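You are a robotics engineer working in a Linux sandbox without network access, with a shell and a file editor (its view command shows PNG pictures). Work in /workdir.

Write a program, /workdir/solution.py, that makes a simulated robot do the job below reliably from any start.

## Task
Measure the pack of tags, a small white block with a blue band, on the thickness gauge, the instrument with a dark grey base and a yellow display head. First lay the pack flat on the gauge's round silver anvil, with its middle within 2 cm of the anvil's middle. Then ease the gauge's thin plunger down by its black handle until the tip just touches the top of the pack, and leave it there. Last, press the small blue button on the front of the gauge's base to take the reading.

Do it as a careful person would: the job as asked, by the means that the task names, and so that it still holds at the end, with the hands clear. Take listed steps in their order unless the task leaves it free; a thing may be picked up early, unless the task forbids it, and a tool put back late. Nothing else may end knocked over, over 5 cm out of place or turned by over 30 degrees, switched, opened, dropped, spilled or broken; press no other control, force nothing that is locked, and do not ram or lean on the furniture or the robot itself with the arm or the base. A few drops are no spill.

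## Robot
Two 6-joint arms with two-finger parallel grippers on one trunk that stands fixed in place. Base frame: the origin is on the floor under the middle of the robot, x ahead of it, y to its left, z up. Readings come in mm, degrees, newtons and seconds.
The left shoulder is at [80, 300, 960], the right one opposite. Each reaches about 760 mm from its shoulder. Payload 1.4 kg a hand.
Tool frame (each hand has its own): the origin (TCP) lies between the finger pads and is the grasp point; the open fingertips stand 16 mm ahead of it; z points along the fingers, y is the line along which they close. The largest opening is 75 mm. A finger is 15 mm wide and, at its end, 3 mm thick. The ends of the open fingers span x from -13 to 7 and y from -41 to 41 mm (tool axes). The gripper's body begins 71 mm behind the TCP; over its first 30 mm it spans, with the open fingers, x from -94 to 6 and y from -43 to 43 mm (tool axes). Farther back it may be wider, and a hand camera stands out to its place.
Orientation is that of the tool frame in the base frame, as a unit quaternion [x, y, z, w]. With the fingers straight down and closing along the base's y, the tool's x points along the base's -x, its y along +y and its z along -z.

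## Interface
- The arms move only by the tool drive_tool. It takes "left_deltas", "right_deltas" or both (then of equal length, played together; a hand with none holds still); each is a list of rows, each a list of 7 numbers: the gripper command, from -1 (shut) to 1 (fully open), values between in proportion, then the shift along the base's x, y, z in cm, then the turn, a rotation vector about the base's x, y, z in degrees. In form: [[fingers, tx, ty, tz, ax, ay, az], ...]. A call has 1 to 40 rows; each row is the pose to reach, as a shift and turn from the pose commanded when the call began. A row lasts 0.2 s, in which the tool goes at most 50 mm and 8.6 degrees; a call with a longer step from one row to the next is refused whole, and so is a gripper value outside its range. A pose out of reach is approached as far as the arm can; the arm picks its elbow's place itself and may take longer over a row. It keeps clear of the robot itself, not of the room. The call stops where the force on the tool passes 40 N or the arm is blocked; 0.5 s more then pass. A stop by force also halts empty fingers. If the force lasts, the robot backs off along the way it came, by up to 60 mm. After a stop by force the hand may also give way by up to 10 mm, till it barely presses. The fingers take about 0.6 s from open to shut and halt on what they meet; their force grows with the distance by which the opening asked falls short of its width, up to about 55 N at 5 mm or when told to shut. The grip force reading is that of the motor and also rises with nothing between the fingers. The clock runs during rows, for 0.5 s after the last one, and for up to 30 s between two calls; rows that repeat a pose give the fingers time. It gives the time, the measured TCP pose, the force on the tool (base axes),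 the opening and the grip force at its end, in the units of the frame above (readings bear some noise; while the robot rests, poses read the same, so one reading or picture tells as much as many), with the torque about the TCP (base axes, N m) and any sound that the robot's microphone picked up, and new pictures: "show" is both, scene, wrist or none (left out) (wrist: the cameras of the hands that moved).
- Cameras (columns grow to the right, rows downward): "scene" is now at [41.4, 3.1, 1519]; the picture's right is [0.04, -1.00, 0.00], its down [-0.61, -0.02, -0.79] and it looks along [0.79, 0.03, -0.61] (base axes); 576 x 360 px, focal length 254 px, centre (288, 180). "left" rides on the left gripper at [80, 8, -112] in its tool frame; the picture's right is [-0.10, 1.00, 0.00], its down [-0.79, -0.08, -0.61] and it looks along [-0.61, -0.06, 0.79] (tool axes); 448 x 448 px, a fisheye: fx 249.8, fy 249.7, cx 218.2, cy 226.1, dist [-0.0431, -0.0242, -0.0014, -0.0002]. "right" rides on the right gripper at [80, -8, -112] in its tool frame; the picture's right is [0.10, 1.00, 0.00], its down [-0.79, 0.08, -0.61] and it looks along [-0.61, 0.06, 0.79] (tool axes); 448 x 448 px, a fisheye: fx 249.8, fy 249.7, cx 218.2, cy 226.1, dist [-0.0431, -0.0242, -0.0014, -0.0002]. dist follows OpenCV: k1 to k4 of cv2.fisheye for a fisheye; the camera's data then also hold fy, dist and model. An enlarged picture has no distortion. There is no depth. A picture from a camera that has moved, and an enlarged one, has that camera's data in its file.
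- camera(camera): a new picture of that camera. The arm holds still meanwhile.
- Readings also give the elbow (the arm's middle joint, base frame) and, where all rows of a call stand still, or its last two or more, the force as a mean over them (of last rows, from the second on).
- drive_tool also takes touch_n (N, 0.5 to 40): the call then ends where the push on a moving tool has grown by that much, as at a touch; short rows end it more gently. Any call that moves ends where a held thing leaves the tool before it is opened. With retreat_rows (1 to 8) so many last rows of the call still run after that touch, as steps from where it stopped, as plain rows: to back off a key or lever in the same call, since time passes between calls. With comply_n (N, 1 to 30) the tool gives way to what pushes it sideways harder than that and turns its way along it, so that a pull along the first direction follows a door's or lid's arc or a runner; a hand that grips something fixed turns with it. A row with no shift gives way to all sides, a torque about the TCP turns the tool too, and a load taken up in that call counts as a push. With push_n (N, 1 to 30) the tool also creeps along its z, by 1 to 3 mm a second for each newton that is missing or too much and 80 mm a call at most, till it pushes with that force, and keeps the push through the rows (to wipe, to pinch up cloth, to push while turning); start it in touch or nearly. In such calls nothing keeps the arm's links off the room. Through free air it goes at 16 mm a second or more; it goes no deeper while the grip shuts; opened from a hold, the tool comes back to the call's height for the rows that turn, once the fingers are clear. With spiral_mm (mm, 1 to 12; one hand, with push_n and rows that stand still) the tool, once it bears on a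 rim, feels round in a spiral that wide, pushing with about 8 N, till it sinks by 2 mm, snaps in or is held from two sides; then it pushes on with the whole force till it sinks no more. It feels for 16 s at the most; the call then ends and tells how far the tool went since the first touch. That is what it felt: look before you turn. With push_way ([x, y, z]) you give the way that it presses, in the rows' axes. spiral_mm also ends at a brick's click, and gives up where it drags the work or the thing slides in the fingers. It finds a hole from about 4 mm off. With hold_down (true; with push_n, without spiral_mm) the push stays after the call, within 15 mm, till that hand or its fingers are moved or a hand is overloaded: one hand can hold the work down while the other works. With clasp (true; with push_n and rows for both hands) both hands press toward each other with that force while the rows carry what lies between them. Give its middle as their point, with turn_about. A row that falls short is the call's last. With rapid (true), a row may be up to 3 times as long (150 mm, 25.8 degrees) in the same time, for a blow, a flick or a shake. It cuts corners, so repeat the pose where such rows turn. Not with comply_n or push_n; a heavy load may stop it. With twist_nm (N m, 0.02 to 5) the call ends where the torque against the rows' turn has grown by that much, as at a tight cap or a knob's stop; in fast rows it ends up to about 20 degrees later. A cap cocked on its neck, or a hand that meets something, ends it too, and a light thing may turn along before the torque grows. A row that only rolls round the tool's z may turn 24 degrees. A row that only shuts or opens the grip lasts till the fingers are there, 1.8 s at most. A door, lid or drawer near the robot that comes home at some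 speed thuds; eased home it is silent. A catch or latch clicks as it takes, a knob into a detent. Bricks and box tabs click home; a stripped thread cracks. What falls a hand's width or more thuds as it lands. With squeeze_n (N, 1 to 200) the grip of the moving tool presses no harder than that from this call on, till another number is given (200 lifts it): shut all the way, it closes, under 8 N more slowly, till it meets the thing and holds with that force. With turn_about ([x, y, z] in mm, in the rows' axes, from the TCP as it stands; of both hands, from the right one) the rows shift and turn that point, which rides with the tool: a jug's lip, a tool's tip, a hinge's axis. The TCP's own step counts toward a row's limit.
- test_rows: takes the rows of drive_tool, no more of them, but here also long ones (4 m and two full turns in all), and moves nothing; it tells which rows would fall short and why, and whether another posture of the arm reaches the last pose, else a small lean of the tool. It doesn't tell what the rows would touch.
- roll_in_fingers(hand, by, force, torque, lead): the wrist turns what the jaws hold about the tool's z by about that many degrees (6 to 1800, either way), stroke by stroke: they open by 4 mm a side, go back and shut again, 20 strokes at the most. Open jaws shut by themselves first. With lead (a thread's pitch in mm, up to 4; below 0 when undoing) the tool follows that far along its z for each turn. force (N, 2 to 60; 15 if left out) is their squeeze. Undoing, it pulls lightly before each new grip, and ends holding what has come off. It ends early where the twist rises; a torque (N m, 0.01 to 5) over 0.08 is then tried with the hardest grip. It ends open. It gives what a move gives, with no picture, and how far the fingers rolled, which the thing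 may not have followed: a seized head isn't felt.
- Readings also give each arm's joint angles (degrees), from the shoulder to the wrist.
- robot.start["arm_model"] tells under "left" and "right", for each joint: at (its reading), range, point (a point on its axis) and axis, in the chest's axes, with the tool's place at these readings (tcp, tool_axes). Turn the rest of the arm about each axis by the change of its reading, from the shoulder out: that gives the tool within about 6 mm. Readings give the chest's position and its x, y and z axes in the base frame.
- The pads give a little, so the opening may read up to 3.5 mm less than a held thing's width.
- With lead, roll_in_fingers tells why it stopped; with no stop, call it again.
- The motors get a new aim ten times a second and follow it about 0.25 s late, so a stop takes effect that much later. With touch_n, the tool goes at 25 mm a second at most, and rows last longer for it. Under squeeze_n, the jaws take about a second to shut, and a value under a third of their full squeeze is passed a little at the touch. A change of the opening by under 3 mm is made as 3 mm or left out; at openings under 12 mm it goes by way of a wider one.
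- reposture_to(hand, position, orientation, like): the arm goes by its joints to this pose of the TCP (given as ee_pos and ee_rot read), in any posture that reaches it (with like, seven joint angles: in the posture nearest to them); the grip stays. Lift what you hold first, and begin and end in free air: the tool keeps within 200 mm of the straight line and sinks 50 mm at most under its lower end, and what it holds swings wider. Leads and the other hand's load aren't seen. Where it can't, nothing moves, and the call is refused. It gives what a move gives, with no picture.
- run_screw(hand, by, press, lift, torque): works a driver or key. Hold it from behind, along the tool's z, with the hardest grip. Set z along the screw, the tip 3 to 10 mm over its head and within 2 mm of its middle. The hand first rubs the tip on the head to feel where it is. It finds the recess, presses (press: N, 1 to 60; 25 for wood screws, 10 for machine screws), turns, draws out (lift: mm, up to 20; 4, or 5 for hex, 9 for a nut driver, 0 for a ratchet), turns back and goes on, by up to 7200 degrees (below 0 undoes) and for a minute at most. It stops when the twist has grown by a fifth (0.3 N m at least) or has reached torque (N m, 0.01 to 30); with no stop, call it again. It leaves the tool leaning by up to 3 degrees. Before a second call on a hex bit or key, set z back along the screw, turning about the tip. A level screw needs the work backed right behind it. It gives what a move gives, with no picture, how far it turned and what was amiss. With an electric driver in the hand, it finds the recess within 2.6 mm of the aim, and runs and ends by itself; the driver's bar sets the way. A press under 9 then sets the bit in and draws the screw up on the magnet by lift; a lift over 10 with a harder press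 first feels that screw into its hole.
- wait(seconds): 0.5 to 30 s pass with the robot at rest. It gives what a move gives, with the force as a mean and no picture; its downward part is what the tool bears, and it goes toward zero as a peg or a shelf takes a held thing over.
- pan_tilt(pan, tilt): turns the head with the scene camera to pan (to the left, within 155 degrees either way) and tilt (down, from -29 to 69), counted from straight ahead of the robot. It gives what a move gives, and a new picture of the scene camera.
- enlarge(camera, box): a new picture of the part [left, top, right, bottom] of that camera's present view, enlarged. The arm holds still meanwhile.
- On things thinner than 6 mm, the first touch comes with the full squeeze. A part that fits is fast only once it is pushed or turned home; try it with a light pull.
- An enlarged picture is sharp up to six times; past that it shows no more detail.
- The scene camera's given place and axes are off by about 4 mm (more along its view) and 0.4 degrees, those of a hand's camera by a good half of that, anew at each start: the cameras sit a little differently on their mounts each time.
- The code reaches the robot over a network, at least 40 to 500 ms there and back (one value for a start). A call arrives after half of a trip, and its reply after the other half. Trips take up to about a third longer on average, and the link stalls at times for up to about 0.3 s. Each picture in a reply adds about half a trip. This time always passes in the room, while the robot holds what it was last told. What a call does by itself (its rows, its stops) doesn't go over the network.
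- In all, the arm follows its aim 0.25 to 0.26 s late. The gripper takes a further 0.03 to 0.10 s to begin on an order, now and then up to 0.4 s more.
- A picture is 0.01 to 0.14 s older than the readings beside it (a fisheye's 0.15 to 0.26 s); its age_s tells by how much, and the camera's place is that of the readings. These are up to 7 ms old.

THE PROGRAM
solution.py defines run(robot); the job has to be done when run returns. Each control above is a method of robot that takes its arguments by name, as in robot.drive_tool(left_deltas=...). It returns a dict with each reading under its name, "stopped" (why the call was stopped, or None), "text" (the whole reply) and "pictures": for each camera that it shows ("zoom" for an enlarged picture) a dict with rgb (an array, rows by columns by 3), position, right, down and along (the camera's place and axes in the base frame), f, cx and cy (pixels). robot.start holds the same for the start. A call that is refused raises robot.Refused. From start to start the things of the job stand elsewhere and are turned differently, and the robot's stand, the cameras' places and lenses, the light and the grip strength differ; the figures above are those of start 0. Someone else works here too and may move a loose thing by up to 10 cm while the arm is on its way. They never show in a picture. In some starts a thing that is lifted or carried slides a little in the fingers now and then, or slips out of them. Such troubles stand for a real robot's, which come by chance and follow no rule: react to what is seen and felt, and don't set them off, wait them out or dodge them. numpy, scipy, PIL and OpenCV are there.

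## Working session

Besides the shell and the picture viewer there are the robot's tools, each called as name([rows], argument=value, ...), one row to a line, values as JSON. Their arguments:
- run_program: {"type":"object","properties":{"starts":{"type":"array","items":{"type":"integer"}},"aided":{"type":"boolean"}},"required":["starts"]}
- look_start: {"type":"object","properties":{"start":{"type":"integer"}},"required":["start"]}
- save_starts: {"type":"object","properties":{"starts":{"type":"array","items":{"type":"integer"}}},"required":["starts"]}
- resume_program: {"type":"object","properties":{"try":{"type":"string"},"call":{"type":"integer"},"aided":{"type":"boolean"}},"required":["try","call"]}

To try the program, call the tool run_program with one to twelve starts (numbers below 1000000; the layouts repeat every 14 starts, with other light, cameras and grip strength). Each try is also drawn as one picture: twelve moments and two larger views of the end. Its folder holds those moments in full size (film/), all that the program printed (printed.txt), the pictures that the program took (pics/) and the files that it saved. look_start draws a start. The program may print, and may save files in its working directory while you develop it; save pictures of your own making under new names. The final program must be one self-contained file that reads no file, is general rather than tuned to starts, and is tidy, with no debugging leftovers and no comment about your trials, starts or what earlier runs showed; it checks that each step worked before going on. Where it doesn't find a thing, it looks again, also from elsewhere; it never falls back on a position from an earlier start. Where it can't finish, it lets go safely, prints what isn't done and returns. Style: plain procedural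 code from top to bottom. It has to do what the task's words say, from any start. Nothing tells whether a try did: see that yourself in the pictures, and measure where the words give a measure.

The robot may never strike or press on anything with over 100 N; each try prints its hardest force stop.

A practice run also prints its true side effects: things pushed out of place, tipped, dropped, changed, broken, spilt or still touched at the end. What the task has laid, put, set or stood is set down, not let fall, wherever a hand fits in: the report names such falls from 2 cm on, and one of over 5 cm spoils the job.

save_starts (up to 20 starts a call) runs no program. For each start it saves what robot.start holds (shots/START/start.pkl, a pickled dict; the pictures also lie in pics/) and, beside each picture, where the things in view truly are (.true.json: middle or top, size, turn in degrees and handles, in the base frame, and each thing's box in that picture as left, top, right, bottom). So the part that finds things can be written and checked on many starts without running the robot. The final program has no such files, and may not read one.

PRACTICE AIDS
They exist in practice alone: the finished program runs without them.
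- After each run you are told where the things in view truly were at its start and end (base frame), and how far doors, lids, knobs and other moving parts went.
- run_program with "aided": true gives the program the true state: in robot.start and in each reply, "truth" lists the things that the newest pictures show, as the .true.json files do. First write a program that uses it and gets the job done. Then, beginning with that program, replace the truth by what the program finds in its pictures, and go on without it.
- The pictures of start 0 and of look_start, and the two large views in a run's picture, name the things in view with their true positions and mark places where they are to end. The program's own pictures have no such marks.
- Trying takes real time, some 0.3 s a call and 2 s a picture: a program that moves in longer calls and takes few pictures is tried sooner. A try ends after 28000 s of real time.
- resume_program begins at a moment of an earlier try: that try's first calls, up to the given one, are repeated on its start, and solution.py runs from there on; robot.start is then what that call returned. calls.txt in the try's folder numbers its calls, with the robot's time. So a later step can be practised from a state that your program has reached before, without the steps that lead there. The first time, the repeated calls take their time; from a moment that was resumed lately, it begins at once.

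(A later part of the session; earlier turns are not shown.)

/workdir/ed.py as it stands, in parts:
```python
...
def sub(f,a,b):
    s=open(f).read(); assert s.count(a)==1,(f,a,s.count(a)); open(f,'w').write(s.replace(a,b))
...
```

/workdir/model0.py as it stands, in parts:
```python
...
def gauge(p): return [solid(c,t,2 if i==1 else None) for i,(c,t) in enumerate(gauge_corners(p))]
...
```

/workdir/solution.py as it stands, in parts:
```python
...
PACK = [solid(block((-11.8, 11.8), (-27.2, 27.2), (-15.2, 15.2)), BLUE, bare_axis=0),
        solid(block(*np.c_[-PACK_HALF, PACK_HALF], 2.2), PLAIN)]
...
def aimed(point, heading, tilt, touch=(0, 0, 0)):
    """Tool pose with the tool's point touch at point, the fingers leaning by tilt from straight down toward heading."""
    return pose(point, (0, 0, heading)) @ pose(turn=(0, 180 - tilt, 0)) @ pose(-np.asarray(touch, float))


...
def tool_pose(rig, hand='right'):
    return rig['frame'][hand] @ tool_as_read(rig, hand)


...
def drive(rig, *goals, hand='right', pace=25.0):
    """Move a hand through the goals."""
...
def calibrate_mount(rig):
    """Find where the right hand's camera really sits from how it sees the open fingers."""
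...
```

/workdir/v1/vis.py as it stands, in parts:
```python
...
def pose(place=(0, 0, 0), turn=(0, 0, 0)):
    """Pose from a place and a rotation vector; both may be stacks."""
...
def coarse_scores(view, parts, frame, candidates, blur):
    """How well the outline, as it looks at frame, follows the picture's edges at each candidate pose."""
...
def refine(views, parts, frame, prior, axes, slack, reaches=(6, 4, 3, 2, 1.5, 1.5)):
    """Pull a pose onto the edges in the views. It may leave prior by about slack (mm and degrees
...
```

```bash
cd /workdir && cat arm.py find.py
```

```text
# ---------------------------------------------------------------- the robot
#
# rig holds the robot, its latest readings and what is known of the scene. Each camera (and with it,
# its hand) is a little off in its own way, so rig['frame'] has a transform for each of them, from
# the base frame as it reads to the gauge's frame. All planning is done in the gauge's frame.

CAMERAS = ('scene', 'left', 'right')
OPEN, RAKE_GRIP, HANDLE_GRIP, SHUT = 1.0, 0.6, 0.3, -1.0
PACK_SQUEEZE, HANDLE_SQUEEZE = 28, 10
# The soft arm trails its command. By more than this (mm), something is holding the hand up.
MOST_LAG = 60


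class Setback(Exception):
    """A step did not work."""


def tool_as_read(rig, hand):
    return pose(rig['now'][hand + '_ee_pos'], Rotation.from_quat(rig['now'][hand + '_ee_rot']).as_rotvec(degrees=True))


def tool_pose(rig, hand='right'):
    return rig['frame'][hand] @ tool_as_read(rig, hand)


def lag(rig, hand='right'):
    return rig['command'][hand] - rig['now'][hand + '_ee_pos']


def play(rig, hand, rows, **options):
    """Play rows, and keep track of the place that is commanded."""
    rows, lag_before = np.asarray(rows, float), lag(rig, hand)
    reply = rig['now'] = rig['robot'].drive_tool(**{hand + '_deltas': rows.tolist()}, **options)
    rig['command'][hand] = rig['command'][hand] + 10 * rows[-1, 1:4]
    if 'out of reach' in reply['text']:
        rig['command'][hand] = reply[hand + '_ee_pos'] + lag_before
    if reply['stopped']:
        rig['command'][hand] = np.array(reply[hand + '_ee_pos'])
        raise Setback(f"the {hand} hand was stopped: {reply['stopped']}")


def rows_through(rig, hand, goals, pace):
    """Rows that lead from the present pose through the goals, by at most pace mm a row."""
    start = previous = tool_as_read(rig, hand)
    rows = []
    for goal in goals:
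        goal = inv(rig['frame'][hand]) @ goal
        shift, turn = goal[:3, 3] - previous[:3, 3], turn_of(goal @ inv(previous))
        count = int(np.ceil(max(norm(shift) / pace, norm(turn) / 6, 1)))
        for share in np.arange(1, count + 1) / count:
            facing = pose(turn=share * turn) @ previous @ inv(start)
            rows.append([rig['grip'][hand], *(previous[:3, 3] + share * shift - start[:3, 3]) / 10, *turn_of(facing)])
        previous = goal
    return rows


def drive(rig, *goals, hand='right', pace=25.0):
    """Move a hand through the goals."""
    rows = rows_through(rig, hand, goals, pace)
    while len(rows) > 39:
        pace *= 1.2
        rows = rows_through(rig, hand, goals, pace)
    play(rig, hand, rows + rows[-1:])


def ease_off(rig):
    """Take the right hand's command back to where the hand is, so that it no longer presses."""
    drive(rig, rig['frame']['right'] @ pose(-lag(rig)) @ tool_as_read(rig, 'right'), pace=12)


def set_grip(rig, grip, **options):
    rig['grip']['right'] = grip
    play(rig, 'right', [[grip, 0, 0, 0, 0, 0, 0]] * 5, **options)
    return rig['now']['right_grip_width']


def open_gently(rig, grip):
    """Open the right hand slowly at first, so that what it held is not let fall."""
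    steps = np.linspace(rig['now']['right_grip_width'] / 37.5 - 1, grip, 7)[1:]
    rig['grip']['right'] = grip
    play(rig, 'right', [[step, 0, 0, 0, 0, 0, 0] for step in [*steps, grip]])


def miss(rig, goal):
    """How far the right hand is from a pose: the shift (mm) and the angle (degrees) that are left."""
    here = tool_pose(rig)
    return goal[:3, 3] - here[:3, 3], norm(turn_of(goal @ inv(here)))


def settle(rig, goal, within=1.5, tries=6, pace=10.0):
    """Creep up on a pose, against the joints' friction."""
    for _ in range(tries):
        shift, angle = miss(rig, goal)
        if norm(shift) < within and angle < within:
            break
        drive(rig, goal, pace=pace)
        if norm(lag(rig)) > MOST_LAG:
            ease_off(rig)
            raise Setback('the right hand is held up by something')


def stood_off(hand, offset):
    """A hand's pose shifted by (ahead, to the left, up), as its fingers are headed."""
    return pose(carry(pose(turn=(0, 0, heading_of(hand[:, 2]))), offset)) @ hand


def travel(rig, goal):
    """Take the right hand to a pose: above the gauge's base, and round the gauge's near front corner."""
    here = tool_pose(rig)
    start, end = [[stood_off(p, (15 - p[2, 3]) * np.array([-0.6, 0, 1]))] if p[2, 3] < 0 else [] for p in (here, goal)]
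    corner = [CORNER] if (here[1, 3] > 100) != (goal[1, 3] > 100) else []
    for waypoint in (*start, *corner, *end, goal):
        drive(rig, waypoint)


def back_away(rig):
    """Draw the right hand back, level at first and then upward."""
    drive(rig, *[stood_off(tool_pose(rig), offset) for offset in ((-40, 0, 5), (-90, 0, 30))], pace=12)


def view_of(rig, camera, picture):
    """A view whose camera is placed in the gauge's frame, with both hands in the way."""
    view = make_view(picture)
    view['camera'] = rig['frame'][camera] @ view['camera'] @ rig['mount'][camera]
    view['source'] = camera
    for hand in ('left', 'right'):
        view['hiders'] += moved(hand_shape(rig['now'][hand + '_grip_width']), tool_pose(rig, hand))
    return view


def snapshot(rig, camera):
    return view_of(rig, camera, rig['robot'].camera(camera=camera)['pictures'][camera])


def close_up(rig, view, point, radius):
    """An enlarged view round a point; view is one that the same camera took from where it is now."""
    view = view.get('whole', view)
    height, width = view['maps'].shape[1:]
    half = max(view['f'] * radius / norm(point - view['camera'][:3, 3]), height / 12)
    middle = np.clip(project(view, point), half, np.array([width, height]) - half)
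    box = np.clip(np.r_[middle - half, middle + half], 0, [width, height] * 2)
    reply = rig['robot'].enlarge(camera=view['source'], box=[int(v) for v in box])
    return dict(view_of(rig, view['source'], reply['pictures']['zoom']), whole=view)


def calibrate_mount(rig):
    """Find where the right hand's camera really sits from how it sees the open fingers."""
    view = snapshot(rig, 'right')
    view['hiders'] = []
    tool, camera = tool_pose(rig), view['camera']
    fingers, found, expected = refine([view], FINGER_ENDS, tool, tool, camera, [2, 2, 3, 0.2, 0.2, 0.2],
                                      reaches=(8, 6, 6, 4, 3, 2, 1.5, 1.5))
    if (found < 0.45 * expected).any():
        return False
    rig['mount']['right'] = rig['mount']['right'] @ inv(camera) @ tool @ inv(fingers) @ camera
    return True


def sight_axes(view, point):
    """Axes at the camera with z toward a point."""
    axes = view['camera'].copy()
    swing = Rotation.align_vectors([point - axes[:3, 3]], [axes[:3, 2]])[0]
    axes[:3, :3] = swing.as_matrix() @ axes[:3, :3]
    return axes


def register(rig, view, doubt=3.0, pack=None):
    """Correct a camera's frame, and the view, by where the view shows the gauge. doubt: by how
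    many degrees the camera may be off. Returns whether the gauge was seen well enough."""
    axes = sight_axes(view, np.zeros(3))
    blur = max(3, round(view['f'] / 110))
    step = np.degrees(1.5 * blur / view['f'])
    swings = step * np.arange(-np.ceil(doubt / step), np.ceil(doubt / step) + 1)
    depths = np.linspace(-0.06, 0.06, 7) * norm(axes[:3, 3])
    candidates = nudged(np.eye(4), axes, grid(0, 0, depths, swings, swings, np.linspace(-0.5, 0.5, 5) * doubt))
    hands = view['hiders']
    view['hiders'] = hands + ([] if pack is None else moved(PACK[1:], pack))
    scores = coarse_scores(view, GAUGE, np.eye(4), candidates, blur)
    slack = np.array([2, 2, 2, 0.5, 0.5, 0.5]) * doubt
    fits = [refine([view], GAUGE, at_depth[np.argmax(marks)], np.eye(4), axes, slack, (6, 6, 4, 4, 3, 2, 1.5, 1.5))
            for at_depth, marks in zip(np.split(candidates, len(depths)), np.split(scores, len(depths)))]
    print('  fits', [round(f[1].sum()) for f in fits])  # DEV
    gauge, found, expected = max(fits, key=lambda fit: fit[1].sum() / (fit[2].sum() + 10))
    view['hiders'] = hands
    print('  reg', view['source'], round(found.sum()), round(expected.sum()), np.round(carry(inv(gauge), tool_pose(rig)[:3, 3]) - tool_pose(rig)[:3, 3], 1), np.round(turn_of(gauge), 1))  # DEV
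    if found.sum() < max(40, 0.45 * expected.sum()):
        return False
    rig['frame'][view['source']] = inv(gauge) @ rig['frame'][view['source']]
    view['camera'] = inv(gauge) @ view['camera']
    view['hiders'] = moved(hands, inv(gauge))
    return True


# ---------------------------------------------------------------- finding the things

def guess_gauge(view):
    """Likely poses of the gauge, best first, from the yellow patches that could be its head."""
    eye = view['camera'][:3, 3]
    guesses = []
    for direction, size in patches(view, YELLOW):
        best = (0, None)
        for distance, yaw in grid(np.arange(520, 960, 30), np.arange(-45, 46, 15)):
            head = eye + distance * direction
            if not (15 < size * distance < 90 and 1000 < head[2] < 1300):
                continue
            frame = pose(head, (0, 0, yaw)) @ pose(-HEAD)
            steps = np.arange(-24, 25, 8)
            candidates = nudged(frame, sight_axes(view, head), grid(steps, steps, 0, 0, 0, 0))
            scores = coarse_scores(view, GAUGE, frame, candidates, 2)
            best = max(best, (scores.max(), candidates[np.argmax(scores)]), key=lambda guess: guess[0])
        guesses.append(best)
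    return [frame for score, frame in sorted(guesses, key=lambda guess: -guess[0]) if score > 0.12]


def support_under(place):
    """Height of what a thing rests on at this place."""
    if np.hypot(place[0], place[1]) < 26:
        return 0.0
    return BASE_Z if abs(place[0]) < 80 and -155 < place[1] < 85 else BENCH_Z


def lies_flat(pack):
    return abs(pack[2, 2]) > 0.95


def pack_score(found, expected):
    """How fully the pack's outline was found; the band counts most."""
    return (found / (expected + 2)) @ [0.65, 0.35]


def spot_pack(view, rests):
    """The pack's pose as it rests somewhere round the gauge, or None. rests: the turns that it may lie in."""
    eye = view['camera'][:3, 3]
    guesses = []
    for (direction, size), level, rest in itertools.product(patches(view, BLUE), (BENCH_Z, BASE_Z, 0.0), rests):
        half_height = abs(pose(turn=rest)[2, :3]) @ PACK_HALF
        distance = (level + half_height + 8 - eye[2]) / (direction[2] - 1e-9)
        place = eye + distance * direction
        if not (10 < size * distance < 60 and norm(place[:2] - [0, 100]) < 380):
            continue
        axes = pose([*place[:2], level + half_height], (0, 0, heading_of(direction)))
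        places = carry(axes, grid(np.arange(-48, 49, 4), np.arange(-12, 13, 3), 0))
        places = places[[support_under(p) == level for p in places]]
        for yaw in range(0, 180, 15) if len(places) else ():
            turn = pose(turn=(0, 0, yaw)) @ pose(turn=rest)
            candidates = pose(places) @ turn
            scores = coarse_scores(view, PACK, pose(axes[:3, 3]) @ turn, candidates, max(2, round(2.5 * view['f'] / distance)))
            guesses.append((scores.max(), candidates[np.argmax(scores)]))
    fits = []
    for _, frame in sorted(guesses, key=lambda guess: -guess[0])[:4 + len(rests)]:
        tilt = 0.7 if lies_flat(frame) else 10
        fits.append(refine([view], PACK, frame, frame, pose(frame[:3, 3]), [12, 12, 2, tilt, tilt, 12], (6, 6, 4, 4, 3, 2, 1.5, 1.5)))
    frame, found, expected = max(fits, key=lambda fit: pack_score(*fit[1:]), default=(None, np.zeros(2), np.zeros(2)))
    print('  pack', view['source'], np.round(found), expected, round(pack_score(found, expected), 2), None if frame is None else (np.round(frame[:3, 3], 1), np.round(turn_of(frame), 1)))  # DEV
    return frame if pack_score(found, expected) > 0.55 else None


def find_gauge(rig):
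    """Look round with the head until the gauge is found, and take its frame for all planning."""
    slack = [30, 30, 30, 0.4, 0.4, 8]
    for pan in (-12, 20, -45, 55):
        rig['now'] = rig['robot'].pan_tilt(pan=pan, tilt=45)
        view = view_of(rig, 'scene', rig['now']['pictures']['scene'])
        for guess in guess_gauge(view)[:3]:
            guess = refine([view], GAUGE, guess, guess, guess, slack, (4, 4, 3, 3, 2, 1.5))[0]
            zoom = close_up(rig, view, carry(guess, (0, -30, 60)), 230)
            gauge, found, expected = refine([zoom], GAUGE, guess, guess, guess, slack, (8, 8, 6, 6, 4, 3, 2, 1.5, 1.5))
            print('  gauge', round(found.sum()), expected.sum(), np.round(gauge[:3, 3], 1), np.round(turn_of(gauge), 1))  # DEV
            if found.sum() > max(60, 0.45 * expected.sum()):
                rig['frame'] = {camera: inv(gauge) for camera in CAMERAS}
                return
    raise Setback('the gauge was not found')


def front_view(rig, point, radius=95):
    """A close view from the gauge's front, by the left hand's camera."""
    return close_up(rig, rig['front'], np.asarray(point, float), radius)


def hand_view(rig, pack=None, doubt=3.0):
    """What the right hand's camera sees; this also corrects where that hand is taken to be."""
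    view = snapshot(rig, 'right')
    register(rig, view, doubt, pack)
    return view


def search_views(rig):
    """Views of the bench round the gauge, one after another and from different places."""
    scene = snapshot(rig, 'scene')
    yield close_up(rig, scene, np.array([-30.0, 130, -70]), 190)
    yield hand_view(rig)
    yield snapshot(rig, 'left')
    for place in ((-30, 320, -70), (130, 130, -70), (-30, -90, -70)):
        yield close_up(rig, scene, np.array(place, float), 190)


def confirm_pack(rig, view, guess):
    """The pack's pose from an enlarged look at where it is thought to be, or None."""
    if guess is None:
        return None
    slack = [6, 4, 2, 0.7, 0.7, 5] if lies_flat(guess) else [4, 4, 4, 2, 2, 2]
    return measure_pack([close_up(rig, view, guess[:3, 3], 75)], [guess], slack)


def find_pack(rig):
    for lookout in LOOKOUTS:
        travel(rig, lookout)
        for view in search_views(rig):
            pack = confirm_pack(rig, view, spot_pack(view, ANY_WAY))
            if pack is not None:
                return pack
    raise Setback('the pack was not found')


def measure_pack(views, likely, slack):
    """The pack's pose near one of the likely poses, or None. It may have shifted along and turned
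    about its own axes by about slack."""
    x, y, z, _, pitches, yaws = [np.arange(-2 * s, 2 * s + 1, 2 if k < 3 else 4) if s > 2 else 0 for k, s in enumerate(slack)]
    guesses = []
    for expected, turn in itertools.product(likely, grid(0, pitches, yaws)):
        frame = expected @ pose(turn=turn)
        candidates = frame @ pose(grid(x, y, z))
        scores = sum(coarse_scores(view, PACK, frame, candidates, 3) for view in views)
        guesses.append((scores.max(), candidates[np.argmax(scores)], expected))
    expected = likely[0]  # DEV
    fits = [refine(views, PACK, frame, expected, expected, slack)
            for _, frame, expected in sorted(guesses, key=lambda guess: -guess[0])[:4]]
    frame, found, count = max(fits, key=lambda fit: pack_score(*fit[1:]))
    print('  meas', np.round(found), count, round(pack_score(found, count), 2), np.round(frame[:3, 3], 1), np.round(turn_of(frame), 1), 'diff', np.round((inv(expected) @ frame)[:3, 3], 1), np.round(turn_of(inv(expected) @ frame), 1))  # DEV
    return frame if pack_score(found, count) > 0.45 else None


def pack_on_anvil(views):
    """The pack's pose if it lies flat on the anvil and near its middle, else None."""
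    pack = measure_pack(views, [pose((0, 0, PACK_HALF[2]))], [9, 9, 2, 2, 2, 6])
    if pack is None or norm(pack[:2, 3]) > 17 or abs(pack[2, 3] - PACK_HALF[2]) > 4 or pack[2, 2] < 0.995:
        return None
    return pack


def plunger_drop(views):
    """How far down the plunger stands, or None."""
    candidates = pose(grid(0, 0, -np.arange(0, TIP_Z + 1, 1.5)))
    scores = sum(coarse_scores(view, PLUNGER, candidates[len(candidates) // 3], candidates, 2) for view in views)
    start = candidates[np.argmax(scores)]
    frame, found, expected = refine(views, PLUNGER, start, start, start, [1, 1, 4, 0.1, 0.1, 0.1], (3, 2, 1.5, 1.5))
    print('  plunger', np.round(found), expected, np.round(frame[:3, 3], 1))  # DEV
    return -frame[2, 3] if found[0] > max(15, 0.45 * expected[0]) else None
```

```bash
cd /workdir && cat job.py; cat spy.py; python3 -m pyflakes --version 2>&1 | head -1
```

```text
# ---------------------------------------------------------------- the pack

def upright(pack):
    """A box round the pack with z up and x pointing away from the robot: its pose and its half sizes."""
    ahead = 0 if abs(pack[2, 0]) < 0.95 else 1 + np.argmax(abs(pack[0, 1:3]))
    box = pose(pack[:3, 3], (0, 0, (heading_of(pack[:, ahead]) + 70) % 180 - 70))
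    return box, abs((inv(box) @ pack)[:3, :3]) @ PACK_HALF


def holding_pack(rig):
    return abs(rig['now']['right_grip_width'] - 2 * PACK_HALF[1]) < 5


def roomiest(rig, pack, hands, need):
    """Of poses for the open hand at the pack, the first with ample room or else the one with most.
    Room counts to the gauge, the pack and the end of the arm's reach; None where it is under need (mm)."""
    best = None
    for hand in hands:
        stretch = norm(carry(inv(rig['frame']['right']) @ hand, WRIST) - SHOULDER)
        room = min(8, ARM_LENGTH - stretch, clearance(moved(OPEN_HAND, hand), moved(PACK[1:], pack)))
        for offset in [(0, 0, 0), *STAND_OFFS]:
            if room > need:
                room = min(room, clearance(moved(OPEN_HAND, stood_off(hand, offset)), GAUGE + PLUNGER))
        if room > need and -35 < heading_of(hand[:, 2]) < 65:
            best, need = hand, room + 0.3
    if best is not None: dev0('room', round(need - 0.3, 1), 'at', np.round((inv(upright(pack)[0]) @ best)[:3, 3]), round(heading_of((inv(upright(pack)[0]) @ best)[:, 2])), round(np.degrees(np.arccos(-best[2, 2]))))  # DEV
    return best


def plan_move(rig, pack):
    """What to do with the pack, and the hand's pose to begin with: 'lay' it on the anvil where there is
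    room for that grip; else 'tip' over one that stands on end, 'tug' it to a better place between the
    fingertips, or 'rake' in one that lies crosswise."""
    box, (length, width, height) = upright(pack)
    if lies_flat(pack):
        hands = [box @ pose(GRASP[:3, 3] + [0, aside, 0], (0, 0, skew)) @ pose(-GRASP[:3, 3]) @ GRASP
                 for skew, aside in grid((0, -5, 5, -10, 10), (0, 3))]
        hand = roomiest(rig, pack, hands, 3.5)
        if hand is not None:
            return 'lay', hand
    if length < 20 and norm(pack[:2, 3] - CLEAR_SPOTS[BENCH_Z]) < 30:
        return 'tip', box @ aimed((-length - 17, 0, height - 16), 0, 48, FINGERTIP)
    choices = grid(np.arange(3, height, 12), (0, -8, 8, -16, 16, -24, 24), (45, 38, 55),
                   np.arange(15 - length, 12, 13), np.arange(0, max(35 - width, 1), 2))
    hands = [box @ aimed((along, aside, level), skew, tilt, FINGERTIP) for level, skew, tilt, along, aside in choices]
    hand = roomiest(rig, pack, hands, -3)
    if hand is not None:
        return 'tug', hand
    hands = [box @ aimed((0, side * (width + beyond), height - 13), side * 90, tilt, FINGERTIP)
             for side, tilt, beyond in grid((1, -1), (42, 50, 58), (20, 25, 30))]
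    hand = roomiest(rig, pack, hands, -3)
    if hand is not None:
        return 'rake', hand
    raise Setback('the pack lies where the hand cannot get at it')


def look_from_near(rig, pack):
    """The pack as the right hand's camera sees it now, even if it has been moved."""
    view = hand_view(rig)
    for guess in (spot_pack(view, FLAT) if lies_flat(pack) else None, pack):
        seen = confirm_pack(rig, view, guess)
        if seen is not None:
            return seen
    raise Setback('the pack is not where it was seen')


def approach_pack(rig, pack):
    """Bring the open hand over the pack, looking again on the way, and return the pack's pose."""
    rig['grip']['right'] = OPEN
    stage = 0
    for _ in range(8):
        goal = stood_off(plan_move(rig, pack)[1], STAND_OFFS[stage])
        if stage == 0:
            travel(rig, goal)
        else:
            settle(rig, goal, within=4, tries=3, pace=15)
        before, pack = pack, look_from_near(rig, pack)
        stage = stage + 1 if norm(pack[:3, 3] - before[:3, 3]) < 20 else 0
        if stage == len(STAND_OFFS):
            return pack
    raise Setback('the pack does not stay in one place')


def grip_pack(rig, pack, hand, outward=0):
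    """Lower the hand round the pack, sweep it outward by so many mm and shut it.
    Returns the pack's box, now in line with the fingers."""
    box = upright(pack)[0]
    settle(rig, stood_off(hand, (-4, 0, 18)), within=2, tries=4)
    dev(rig, 'over', miss(rig, stood_off(hand, (-4, 0, 18))))  # DEV
    settle(rig, hand, within=2, tries=4, pace=6)
    dev(rig, 'in', miss(rig, hand))  # DEV
    beside = carry(inv(box), tool_pose(rig)[:3, 3])
    settle(rig, pose((0, outward, 0)) @ hand, within=4, tries=2, pace=4)
    width = set_grip(rig, SHUT, squeeze_n=PACK_SQUEEZE)
    dev(rig, 'shut', miss(rig, hand))  # DEV
    if width < 20:
        raise Setback('the fingers did not close on the pack')
    hand = tool_pose(rig)
    return pose([*hand[:2, 3], box[2, 3]], (0, 0, heading_of(hand[:, 2]))) @ pose((-beside[0], 0, 0))


def tug_pack(rig, pack, hand):
    """Draw the pack away from the gauge and toward the robot, straighten it and let it go. One that does
    not lie flat is taken down to the bench; held by its broad faces, it is leant over so that it settles flat."""
    support = support_under(pack[:3, 3])
    box = grip_pack(rig, pack, hand, outward=np.clip(CLEAR_SPOTS[support][1] - pack[1, 3], 0, 25))
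    held = inv(tool_pose(rig)) @ box
    level = support if lies_flat(pack) else BENCH_Z
    spot = pose((*CLEAR_SPOTS[level], box[2, 3] + level - support))
    settle(rig, pose((0, 0, support - level + 4)) @ spot @ inv(held), within=6, tries=2, pace=8)
    dev(rig, 'tug')  # DEV
    hand_view(rig)
    if rig['now']['right_grip_width'] < 2 * PACK_HALF[2] + 5:
        spot = nudged(spot, pose((0, spot[1, 3] - PACK_HALF[2], level)), (0, 10, 2, 48, 0, 0))
    settle(rig, spot @ inv(held), within=3, tries=3, pace=6)
    dev(rig, 'tug')  # DEV
    release(rig)


def tip_pack(rig, hand):
    """Lower the shut fingers before a pack that stands on end, and push it over near its top."""
    set_grip(rig, SHUT)
    settle(rig, stood_off(hand, (-10, 0, 45)), within=4, tries=3)
    settle(rig, hand, within=3, tries=3, pace=6)
    drive(rig, stood_off(hand, (55, 0, 0)), pace=4)
    dev(rig, 'tipped')  # DEV


def rake_pack(rig, pack, hand):
    """Lower both fingertips behind the pack's long side, and turn it as they draw it toward the robot."""
    set_grip(rig, RAKE_GRIP)
    settle(rig, hand, within=3, tries=3, pace=6)
    dev(rig, 'behind')  # DEV
    heading = heading_of(hand[:, 2])
    spot_x, spot_y = CLEAR_SPOTS[support_under(pack[:3, 3])]
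    spot = pose((spot_x - 25, spot_y, pack[2, 3]), (0, 0, (62 if heading > 20 else -28) - heading))
    drive(rig, spot @ pose(-pack[:3, 3]) @ hand, pace=5)
    dev(rig, 'raked')  # DEV
    settle(rig, stood_off(tool_pose(rig), (8, 0, 45)), within=10, tries=2)


def check_held(rig):
    """See how the pack sits in the fingers now; it may have slid, or swung down between them."""
    if not holding_pack(rig):
        raise Setback('the pack has left the fingers')
    hand_view(rig, tool_pose(rig) @ rig['held'])
    likely = tool_pose(rig) @ pose(turn=grid(0, (0, 40, 80), 0)) @ rig['held']
    pack = measure_pack([front_view(rig, likely[0, :3, 3])], likely, [10, 0.5, 10, 0.5, 12, 0.5])
    dev(rig, 'held')  # DEV
    if pack is None:
        raise Setback('the pack is not seen in the fingers')
    rig['held'] = inv(tool_pose(rig)) @ pack


def release(rig):
    """Open the right hand if it holds something, and draw it back."""
    width = rig['now']['right_grip_width']
    if rig['grip']['right'] == SHUT and width > 4:
        open_gently(rig, min(OPEN, (width + 25) / 37.5 - 1))
    rig['held'] = None
    dev(rig, 'opened')  # DEV
    back_away(rig)


def carry_way(pack):
    """Poses that lead a pack from where it lies to the front of the anvil, low over what is under it."""
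    if pack[2, 3] < BASE_Z:
        return [pose((0, 0, -2 - pack[2, 3])) @ pack @ pose((-25, 0, 0)), pose((-25, 130, 14))]
    return [pose((0, 0, 24 - pack[2, 3])) @ pack]


def put_on_anvil(rig, home):
    """Carry the gripped pack in from the gauge's front, between anvil and plunger, and set it down.
    rig['held'] is its pose in the tool's frame meanwhile."""
    if not holding_pack(rig):
        raise Setback('the fingers did not close on the sides of the pack')
    rig['held'] = inv(tool_pose(rig)) @ home
    for pack in carry_way(home):
        settle(rig, pack @ inv(rig['held']), within=6, tries=3, pace=12)
        dev(rig, 'carried', miss(rig, pack @ inv(rig['held'])))  # DEV
    for place, within in (((-15, 64, 25), 4), ((REST_X, 32, 24), 4), ((REST_X, 0, 22), 3), ((REST_X, 0, 15.5), 1.5)):
        check_held(rig)
        goal = pose(place) @ inv(rig['held'])
        room = clearance(moved(hand_shape(54), goal), GAUGE + PLUNGER)
        if room < 2 or goal[2, 2] > -0.2:
            raise Setback('the pack has slid too far in the fingers')
        settle(rig, goal, within, pace=6)
        dev(rig, 'settled', miss(rig, goal), room)  # DEV
    check_held(rig)
    pack = tool_pose(rig) @ rig['held']
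    if norm(pack[:2, 3]) > 15 or pack[2, 3] > PACK_HALF[2] + 8:
        raise Setback('the pack did not get onto the anvil')
    rig['done'] = 1
    release(rig)


def lay_pack(rig):
    """Lay the pack on the anvil; where it lies badly for that, only bring it to lie better."""
    pack = approach_pack(rig, find_pack(rig))
    move, hand = plan_move(rig, pack)
    if move == 'lay':
        put_on_anvil(rig, grip_pack(rig, pack, hand))
        return
    if move == 'tug':
        tug_pack(rig, pack, hand)
    elif move == 'tip':
        tip_pack(rig, hand)
    else:
        rake_pack(rig, pack, hand)
    travel(rig, LOOKOUTS[0])


# ---------------------------------------------------------------- the plunger and the button

def handle_pose(drop, back=0.0):
    """The right hand on its side, one finger over and one under the plunger's handle."""
    return aimed((-4, 22, HANDLE_Z - drop), -20, 90, (0, 0, back)) @ pose(turn=(0, 0, 90))


def move_plunger(rig, drop, goal, pack=None):
    """Take the plunger by its handle from drop to where it stops, near goal. It falls when it is
    left alone on the way, so it is held all along."""
    rig['grip']['right'] = HANDLE_GRIP
    travel(rig, handle_pose(drop, 110))
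    drop = plunger_drop([hand_view(rig, pack, doubt=5), front_view(rig, (0, 10, 100))])
    if drop is None:
        raise Setback('the plunger is not seen')
    for back in (50, 20, 0):
        drive(rig, handle_pose(drop - 1, back), pace=10)
        hand_view(rig, pack)
        settle(rig, handle_pose(drop - 1, back), within=4 if back else 2)
        dev(rig, 'handle', miss(rig, handle_pose(drop - 1, back)))  # DEV
    if not 8 < set_grip(rig, SHUT, squeeze_n=HANDLE_SQUEEZE) < 16:
        raise Setback("the fingers did not close on the plunger's handle")
    way, start = np.sign(drop - goal), tool_pose(rig)
    for _ in range(12 + int(abs(goal - drop) / 2)):
        before = tool_pose(rig)
        drive(rig, pose((0, 0, 3 * way)) @ before, pace=1)
        step, gone = [way * (tool_pose(rig) - earlier)[2, 3] for earlier in (before, start)]
        dev(rig, 'down', gone)  # DEV
        if gone > abs(goal - drop) - 3 and step < 0.7:
            break
    open_gently(rig, HANDLE_GRIP)
    drive(rig, tool_pose(rig) @ pose((0, 0, -110)), pace=12)


def button_pose(off):
    """The flank of the shut fingers, off mm in front of the button."""
    return aimed(BUTTON + [0, off, 0], -22, 50, (-3, -4.5, 5))


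def press_button(rig, pack):
    """Press the button, a little deeper each time, until it is heard to click."""
    rig['grip']['right'] = SHUT
    clear_of_button = pose((-35, 0, 35)) @ button_pose(35)
    travel(rig, clear_of_button)
    hand_view(rig, pack, doubt=5)
    for off in (22, 9):
        drive(rig, button_pose(off), pace=10)
        hand_view(rig, pack)
        settle(rig, button_pose(off), within=2.5)
        dev(rig, 'button', miss(rig, button_pose(off)))  # DEV
    for presses in range(1, 13):
        drive(rig, button_pose(-min(3 + presses, 9)), pace=4)
        dev(rig, 'press', miss(rig, button_pose(0)))  # DEV
        rig['clicked'] = 'click' in str(rig['now'].get('heard'))
        if rig['clicked']:
            break
    ease_off(rig)
    drive(rig, pose((-6, 20, 6)) @ tool_pose(rig), clear_of_button, pace=10)
    dev(rig, 'off', miss(rig, clear_of_button))  # DEV
    travel(rig, LOOKOUTS[0])


# ---------------------------------------------------------------- the job

STEPS = ('laying the pack on the anvil', 'easing the plunger down', 'pressing the button')


def get_ready(rig):
    """Find the gauge, post the left hand's camera in front of it and tie both hands' cameras to it."""
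    calibrate_mount(rig)
    drive(rig, aimed(tool_pose(rig)[:3, 3] + [-30, -40, 70], 0, 35))
    find_gauge(rig)
    drive(rig, aimed(tool_pose(rig, 'left')[:3, 3] + [0, 0, 130], -20, 35), LEFT_POST, hand='left')
    rig['front'] = snapshot(rig, 'left')
    if not register(rig, rig['front'], 9):
        raise Setback('the left camera does not see the gauge')
    register(rig, front_view(rig, (-15, 0, 70), 175))
    rig['front'] = snapshot(rig, 'left')
    for lookout in LOOKOUTS:
        travel(rig, lookout)
        if register(rig, snapshot(rig, 'right'), 9):
            return
    raise Setback('the right camera does not see the gauge')


def look_over(rig):
    """The pack's pose if it is on the anvil, else None, and how far down the plunger stands.
    What should be there and is not seen is looked for from other places too."""
    for lookout in (None, *LOOKOUTS):
        if lookout is not None:
            travel(rig, lookout)
        side = hand_view(rig)
        pack = pack_on_anvil([side, front_view(rig, (0, 0, 15))])
        drop = plunger_drop([side, front_view(rig, (0, 10, 100))])
        dev(rig, 'state', pack is not None, drop)  # DEV
        if drop is not None and (pack is not None or rig['done'] == 0):
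            break
    if drop is None:
        raise Setback('the plunger is not seen')
    return pack, drop


def next_step(rig):
    """Look at how things stand, and do the first step that is not done yet."""
    pack, drop = look_over(rig)
    rig['done'] = 0 if pack is None else 1 if drop < TOUCH_DROP - 2 else 3 if rig['clicked'] else 2
    rig['clicked'] = rig['done'] == 3
    if rig['done'] == 0 and drop > 4:
        move_plunger(rig, drop, 0)
    elif rig['done'] == 0:
        lay_pack(rig)
    elif rig['done'] == 1:
        move_plunger(rig, drop, TOUCH_DROP, pack)
    elif rig['done'] == 2:
        press_button(rig, pack)


def put_back(rig):
    """Set the pack that the right hand holds down on the bench, however it hangs in the fingers."""
    hand = aimed((*CLEAR_SPOTS[BENCH_Z], 25), 0, 53)
    settle(rig, hand, within=6, tries=3, pace=12)
    attempt(rig, check_held)
    lowest = carry(hand @ rig['held'], PACK[1]['corners'])[:, 2].min()
    settle(rig, pose((0, 0, BENCH_Z + 1 - lowest)) @ hand, within=3, tries=3, pace=6)
    dev(rig, 'put back')  # DEV


def let_go(rig):
    """Set down what the right hand holds, open that hand and take it away."""
    if rig['held'] is not None and holding_pack(rig):
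        attempt(rig, put_back)
    attempt(rig, release)
    attempt(rig, travel, LOOKOUTS[0])


def attempt(rig, step, *arguments):
    """Do a step, and tell whether it went through."""
    try:
        step(rig, *arguments)
    except (Setback, rig['robot'].Refused) as trouble:
        print('Setback:', trouble)
        return False
    return True


def run(robot):
    rig = dict(robot=robot, now=robot.start, grip=dict(left=OPEN, right=OPEN), held=None, done=0, clicked=False,
               command={hand: np.array(robot.start[hand + '_ee_pos']) for hand in ('left', 'right')},
               frame={camera: np.eye(4) for camera in CAMERAS}, mount={camera: np.eye(4) for camera in CAMERAS})
    if attempt(rig, get_ready):
        for _ in range(12):
            if not attempt(rig, next_step):
                let_go(rig)
            if rig['done'] == len(STEPS):
                break
        close_up(rig, rig['front'], HEAD, 60)  # DEV
    left = STEPS[rig['done']:]
    print('Not done: ' + '; '.join(left) if left else 'The reading is taken.')


import pickle as _pickle, traceback as _tb
class _Spy:
    def __init__(s, r): s._r = r; s.start = r.start; s.Refused = r.Refused; s.log = [('start', {}, r.start)]; s.truth = {}; s._t(r.start)
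    def _t(s, r):
        for t in r.get('truth') or []: s.truth[t['name']] = t
    def __getattr__(s, n):
        def f(**k):
            r = getattr(s._r, n)(**k); s.log.append((n, k, r)); s._t(r); return r
        return f
np.set_printoptions(precision=1, suppress=True, linewidth=220)
def tool_force(rig): return rig['frame']['right'][:3, :3] @ rig['now']['right_wrist_force']
def dev0(*a): print('  ', *a)
def dev(rig, tag, *a):
    r = rig['robot']; t = r.truth; n = rig['now']; x = ''
    if 'thickness gauge anvil' in t and 'blank tag pack' in t:
        p = t['blank tag pack']
        x = f"| pack {np.array(p['centre']) - t['thickness gauge anvil']['top']} {p['yaw']} {p['tilt']} pl {t.get('thickness gauge plunger', {}).get('now')} bt {t.get('thickness gauge read button', {}).get('now')}"
    fm = lambda v: ' '.join(fm(u) for u in v) if isinstance(v, tuple) else f'{v:.1f}' if isinstance(v, float) else str(v)
    print(f'#{len(r.log) - 1}', tag, fm(a), 'F', tool_force(rig), 'lag', round(norm(lag(rig))), 'w', n['right_grip_width'], n['stopped'] or '', [l[:90] for l in n['text'].split('\n') if 'heard' in l or 'reach' in l] or '', x)
_run = run
def run(robot):
    import contextlib
    s = _Spy(robot)
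    try:
        with open('dev.txt', 'w') as f, contextlib.redirect_stdout(f): _run(s)
    finally: print(*[l for l in open('dev.txt') if l.startswith(('Not', 'Setb'))]); _pickle.dump(s.log, open('log.pkl', 'wb'))
python3.13: No module named pyflakes
```

```bash
cd /workdir && cat ed.py && cat > head.txt <<'EOF'
"""Measure the pack of tags on the thickness gauge.

The gauge, its plunger and the pack are found by fitting their shapes to the edges in the pictures.
The right hand does the work. The left hand holds its camera in front of the gauge to watch it.
Before each step the program looks at how things stand, and does the first step that is not done.
"""
EOF
cat > final.sh <<'EOF'
cat head.txt vis.py shapes.py arm.py find.py job.py | grep -v '# DEV$' > solution.py
EOF
sh final.sh && cat > lint.py <<'EOF'
import ast, re, builtins, collections
src = open('solution.py').read()
tree = ast.parse(src)
top = set()
for n in tree.body:
    if isinstance(n, (ast.FunctionDef, ast.ClassDef)): top.add(n.name)
    elif isinstance(n, ast.Assign):
        for t in n.targets:
            for m in ast.walk(t):
                if isinstance(m, ast.Name): top.add(m.id)
    elif isinstance(n, (ast.Import, ast.ImportFrom)):
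        for a in n.names: top.add(a.asname or a.name)
loads = collections.Counter(m.id for m in ast.walk(tree) if isinstance(m, ast.Name) and isinstance(m.ctx, ast.Load))
print('unused top:', [t for t in top if not loads[t]])
for f in tree.body:
    if isinstance(f, ast.FunctionDef):
        st = {m.id for m in ast.walk(f) if isinstance(m, ast.Name) and isinstance(m.ctx, ast.Store)}
        args = {m.arg for m in ast.walk(f) if isinstance(m, ast.arg)}
        inner = {m.name for m in ast.walk(f) if isinstance(m, (ast.FunctionDef, ast.ExceptHandler)) and m.name}
        ld = {m.id for m in ast.walk(f) if isinstance(m, ast.Name) and isinstance(m.ctx, ast.Load)}
        un = (st | args) - ld - {'_'}
        und = ld - st - args - top - inner - set(dir(builtins))
        if un or und: print(f.name, 'unused', un, 'undefined', und)
for i, l in enumerate(src.split('\n'), 1):
    if len(l) > 120: print(i, len(l), l)
print(len(src.split('\n')), 'lines')
EOF
python3 lint.py; grep -n -i "dev\b\|trial\|truth\|pickle\|open(" solution.py
```

```text
import re
def sub(f,a,b):
    s=open(f).read(); assert s.count(a)==1,(f,a,s.count(a)); open(f,'w').write(s.replace(a,b))
def fn(f,name,new):
    s=open(f).read(); m=re.search(r'^def '+name+r'\(.*?(?=\n\n\n|\n?\Z)',s,re.S|re.M); assert m,name
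    open(f,'w').write(s[:m.start()]+new.strip('\n')+s[m.end():])
unused top: ['run']
149 121         mask = cv2.morphologyEx((view['maps'][tone] > level).astype(np.uint8), cv2.MORPH_OPEN, np.ones((2, 2), np.uint8))
208 131     normals *= np.sign(np.sum(normals * (inside - pixels), axis=1, keepdims=True)) / (norm(normals, axis=1, keepdims=True) + 1e-12)
579 127             scores = coarse_scores(view, PACK, pose(axes[:3, 3]) @ turn, candidates, max(2, round(2.5 * view['f'] / distance)))
584 134         fits.append(refine([view], PACK, frame, frame, pose(frame[:3, 3]), [12, 12, 2, tilt, tilt, 12], (6, 6, 4, 4, 3, 2, 1.5, 1.5)))
648 126     x, y, z, _, pitches, yaws = [np.arange(-2 * s, 2 * s + 1, 2 if k < 3 else 4) if s > 2 else 0 for k, s in enumerate(slack)]
1027 lines
```

```bash
cd /workdir && python3 - <<'EOF'
from ed import *
sub('vis.py', """        mask = cv2.morphologyEx((view['maps'][tone] > level).astype(np.uint8), cv2.MORPH_OPEN, np.ones((2, 2), np.uint8))
""", """        mask = (view['maps'][tone] > level).astype(np.uint8)
        mask = cv2.morphologyEx(mask, cv2.MORPH_OPEN, np.ones((2, 2), np.uint8))
""")
sub('vis.py', """    normals *= np.sign(np.sum(normals * (inside - pixels), axis=1, keepdims=True)) / (norm(normals, axis=1, keepdims=True) + 1e-12)
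""", """    normals /= norm(normals, axis=1, keepdims=True) + 1e-12
    normals *= np.sign(np.sum(normals * (inside - pixels), axis=1, keepdims=True))
""")
sub('find.py', """            scores = coarse_scores(view, PACK, pose(axes[:3, 3]) @ turn, candidates, max(2, round(2.5 * view['f'] / distance)))
""", """            blur = max(2, round(2.5 * view['f'] / distance))
            scores = coarse_scores(view, PACK, pose(axes[:3, 3]) @ turn, candidates, blur)
""")
sub('find.py', """        fits.append(refine([view], PACK, frame, frame, pose(frame[:3, 3]), [12, 12, 2, tilt, tilt, 12], (6, 6, 4, 4, 3, 2, 1.5, 1.5)))
""", """        fits.append(refine([view], PACK, frame, frame, pose(frame[:3, 3]), [12, 12, 2, tilt, tilt, 12],
                           reaches=(6, 6, 4, 4, 3, 2, 1.5, 1.5)))
""")
sub('find.py', """    x, y, z, _, pitches, yaws = [np.arange(-2 * s, 2 * s + 1, 2 if k < 3 else 4) if s > 2 else 0 for k, s in enumerate(slack)]
""", """    x, y, z, _, pitches, yaws = [np.arange(-2 * s, 2 * s + 1, step) if s > 2 else 0
                                 for s, step in zip(slack, (2, 2, 2, 4, 4, 4))]
""")
sub('job.py', """    calibrate_mount(rig)
    drive(rig, aimed(tool_pose(rig)[:3, 3] + [-30, -40, 70], 0, 35))
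""", """    calibrated = calibrate_mount(rig)
    drive(rig, aimed(tool_pose(rig)[:3, 3] + [-30, -40, 70], 0, 35))
    if not calibrated:
        calibrate_mount(rig)
""")
EOF
sh final.sh && python3 lint.py && python3 -c "import solution" && cp solution.py final_a.py && md5sum solution.py
```

```text
unused top: ['run']
1034 lines
32c118f59819f9de672a7c05c245f326  solution.py
```

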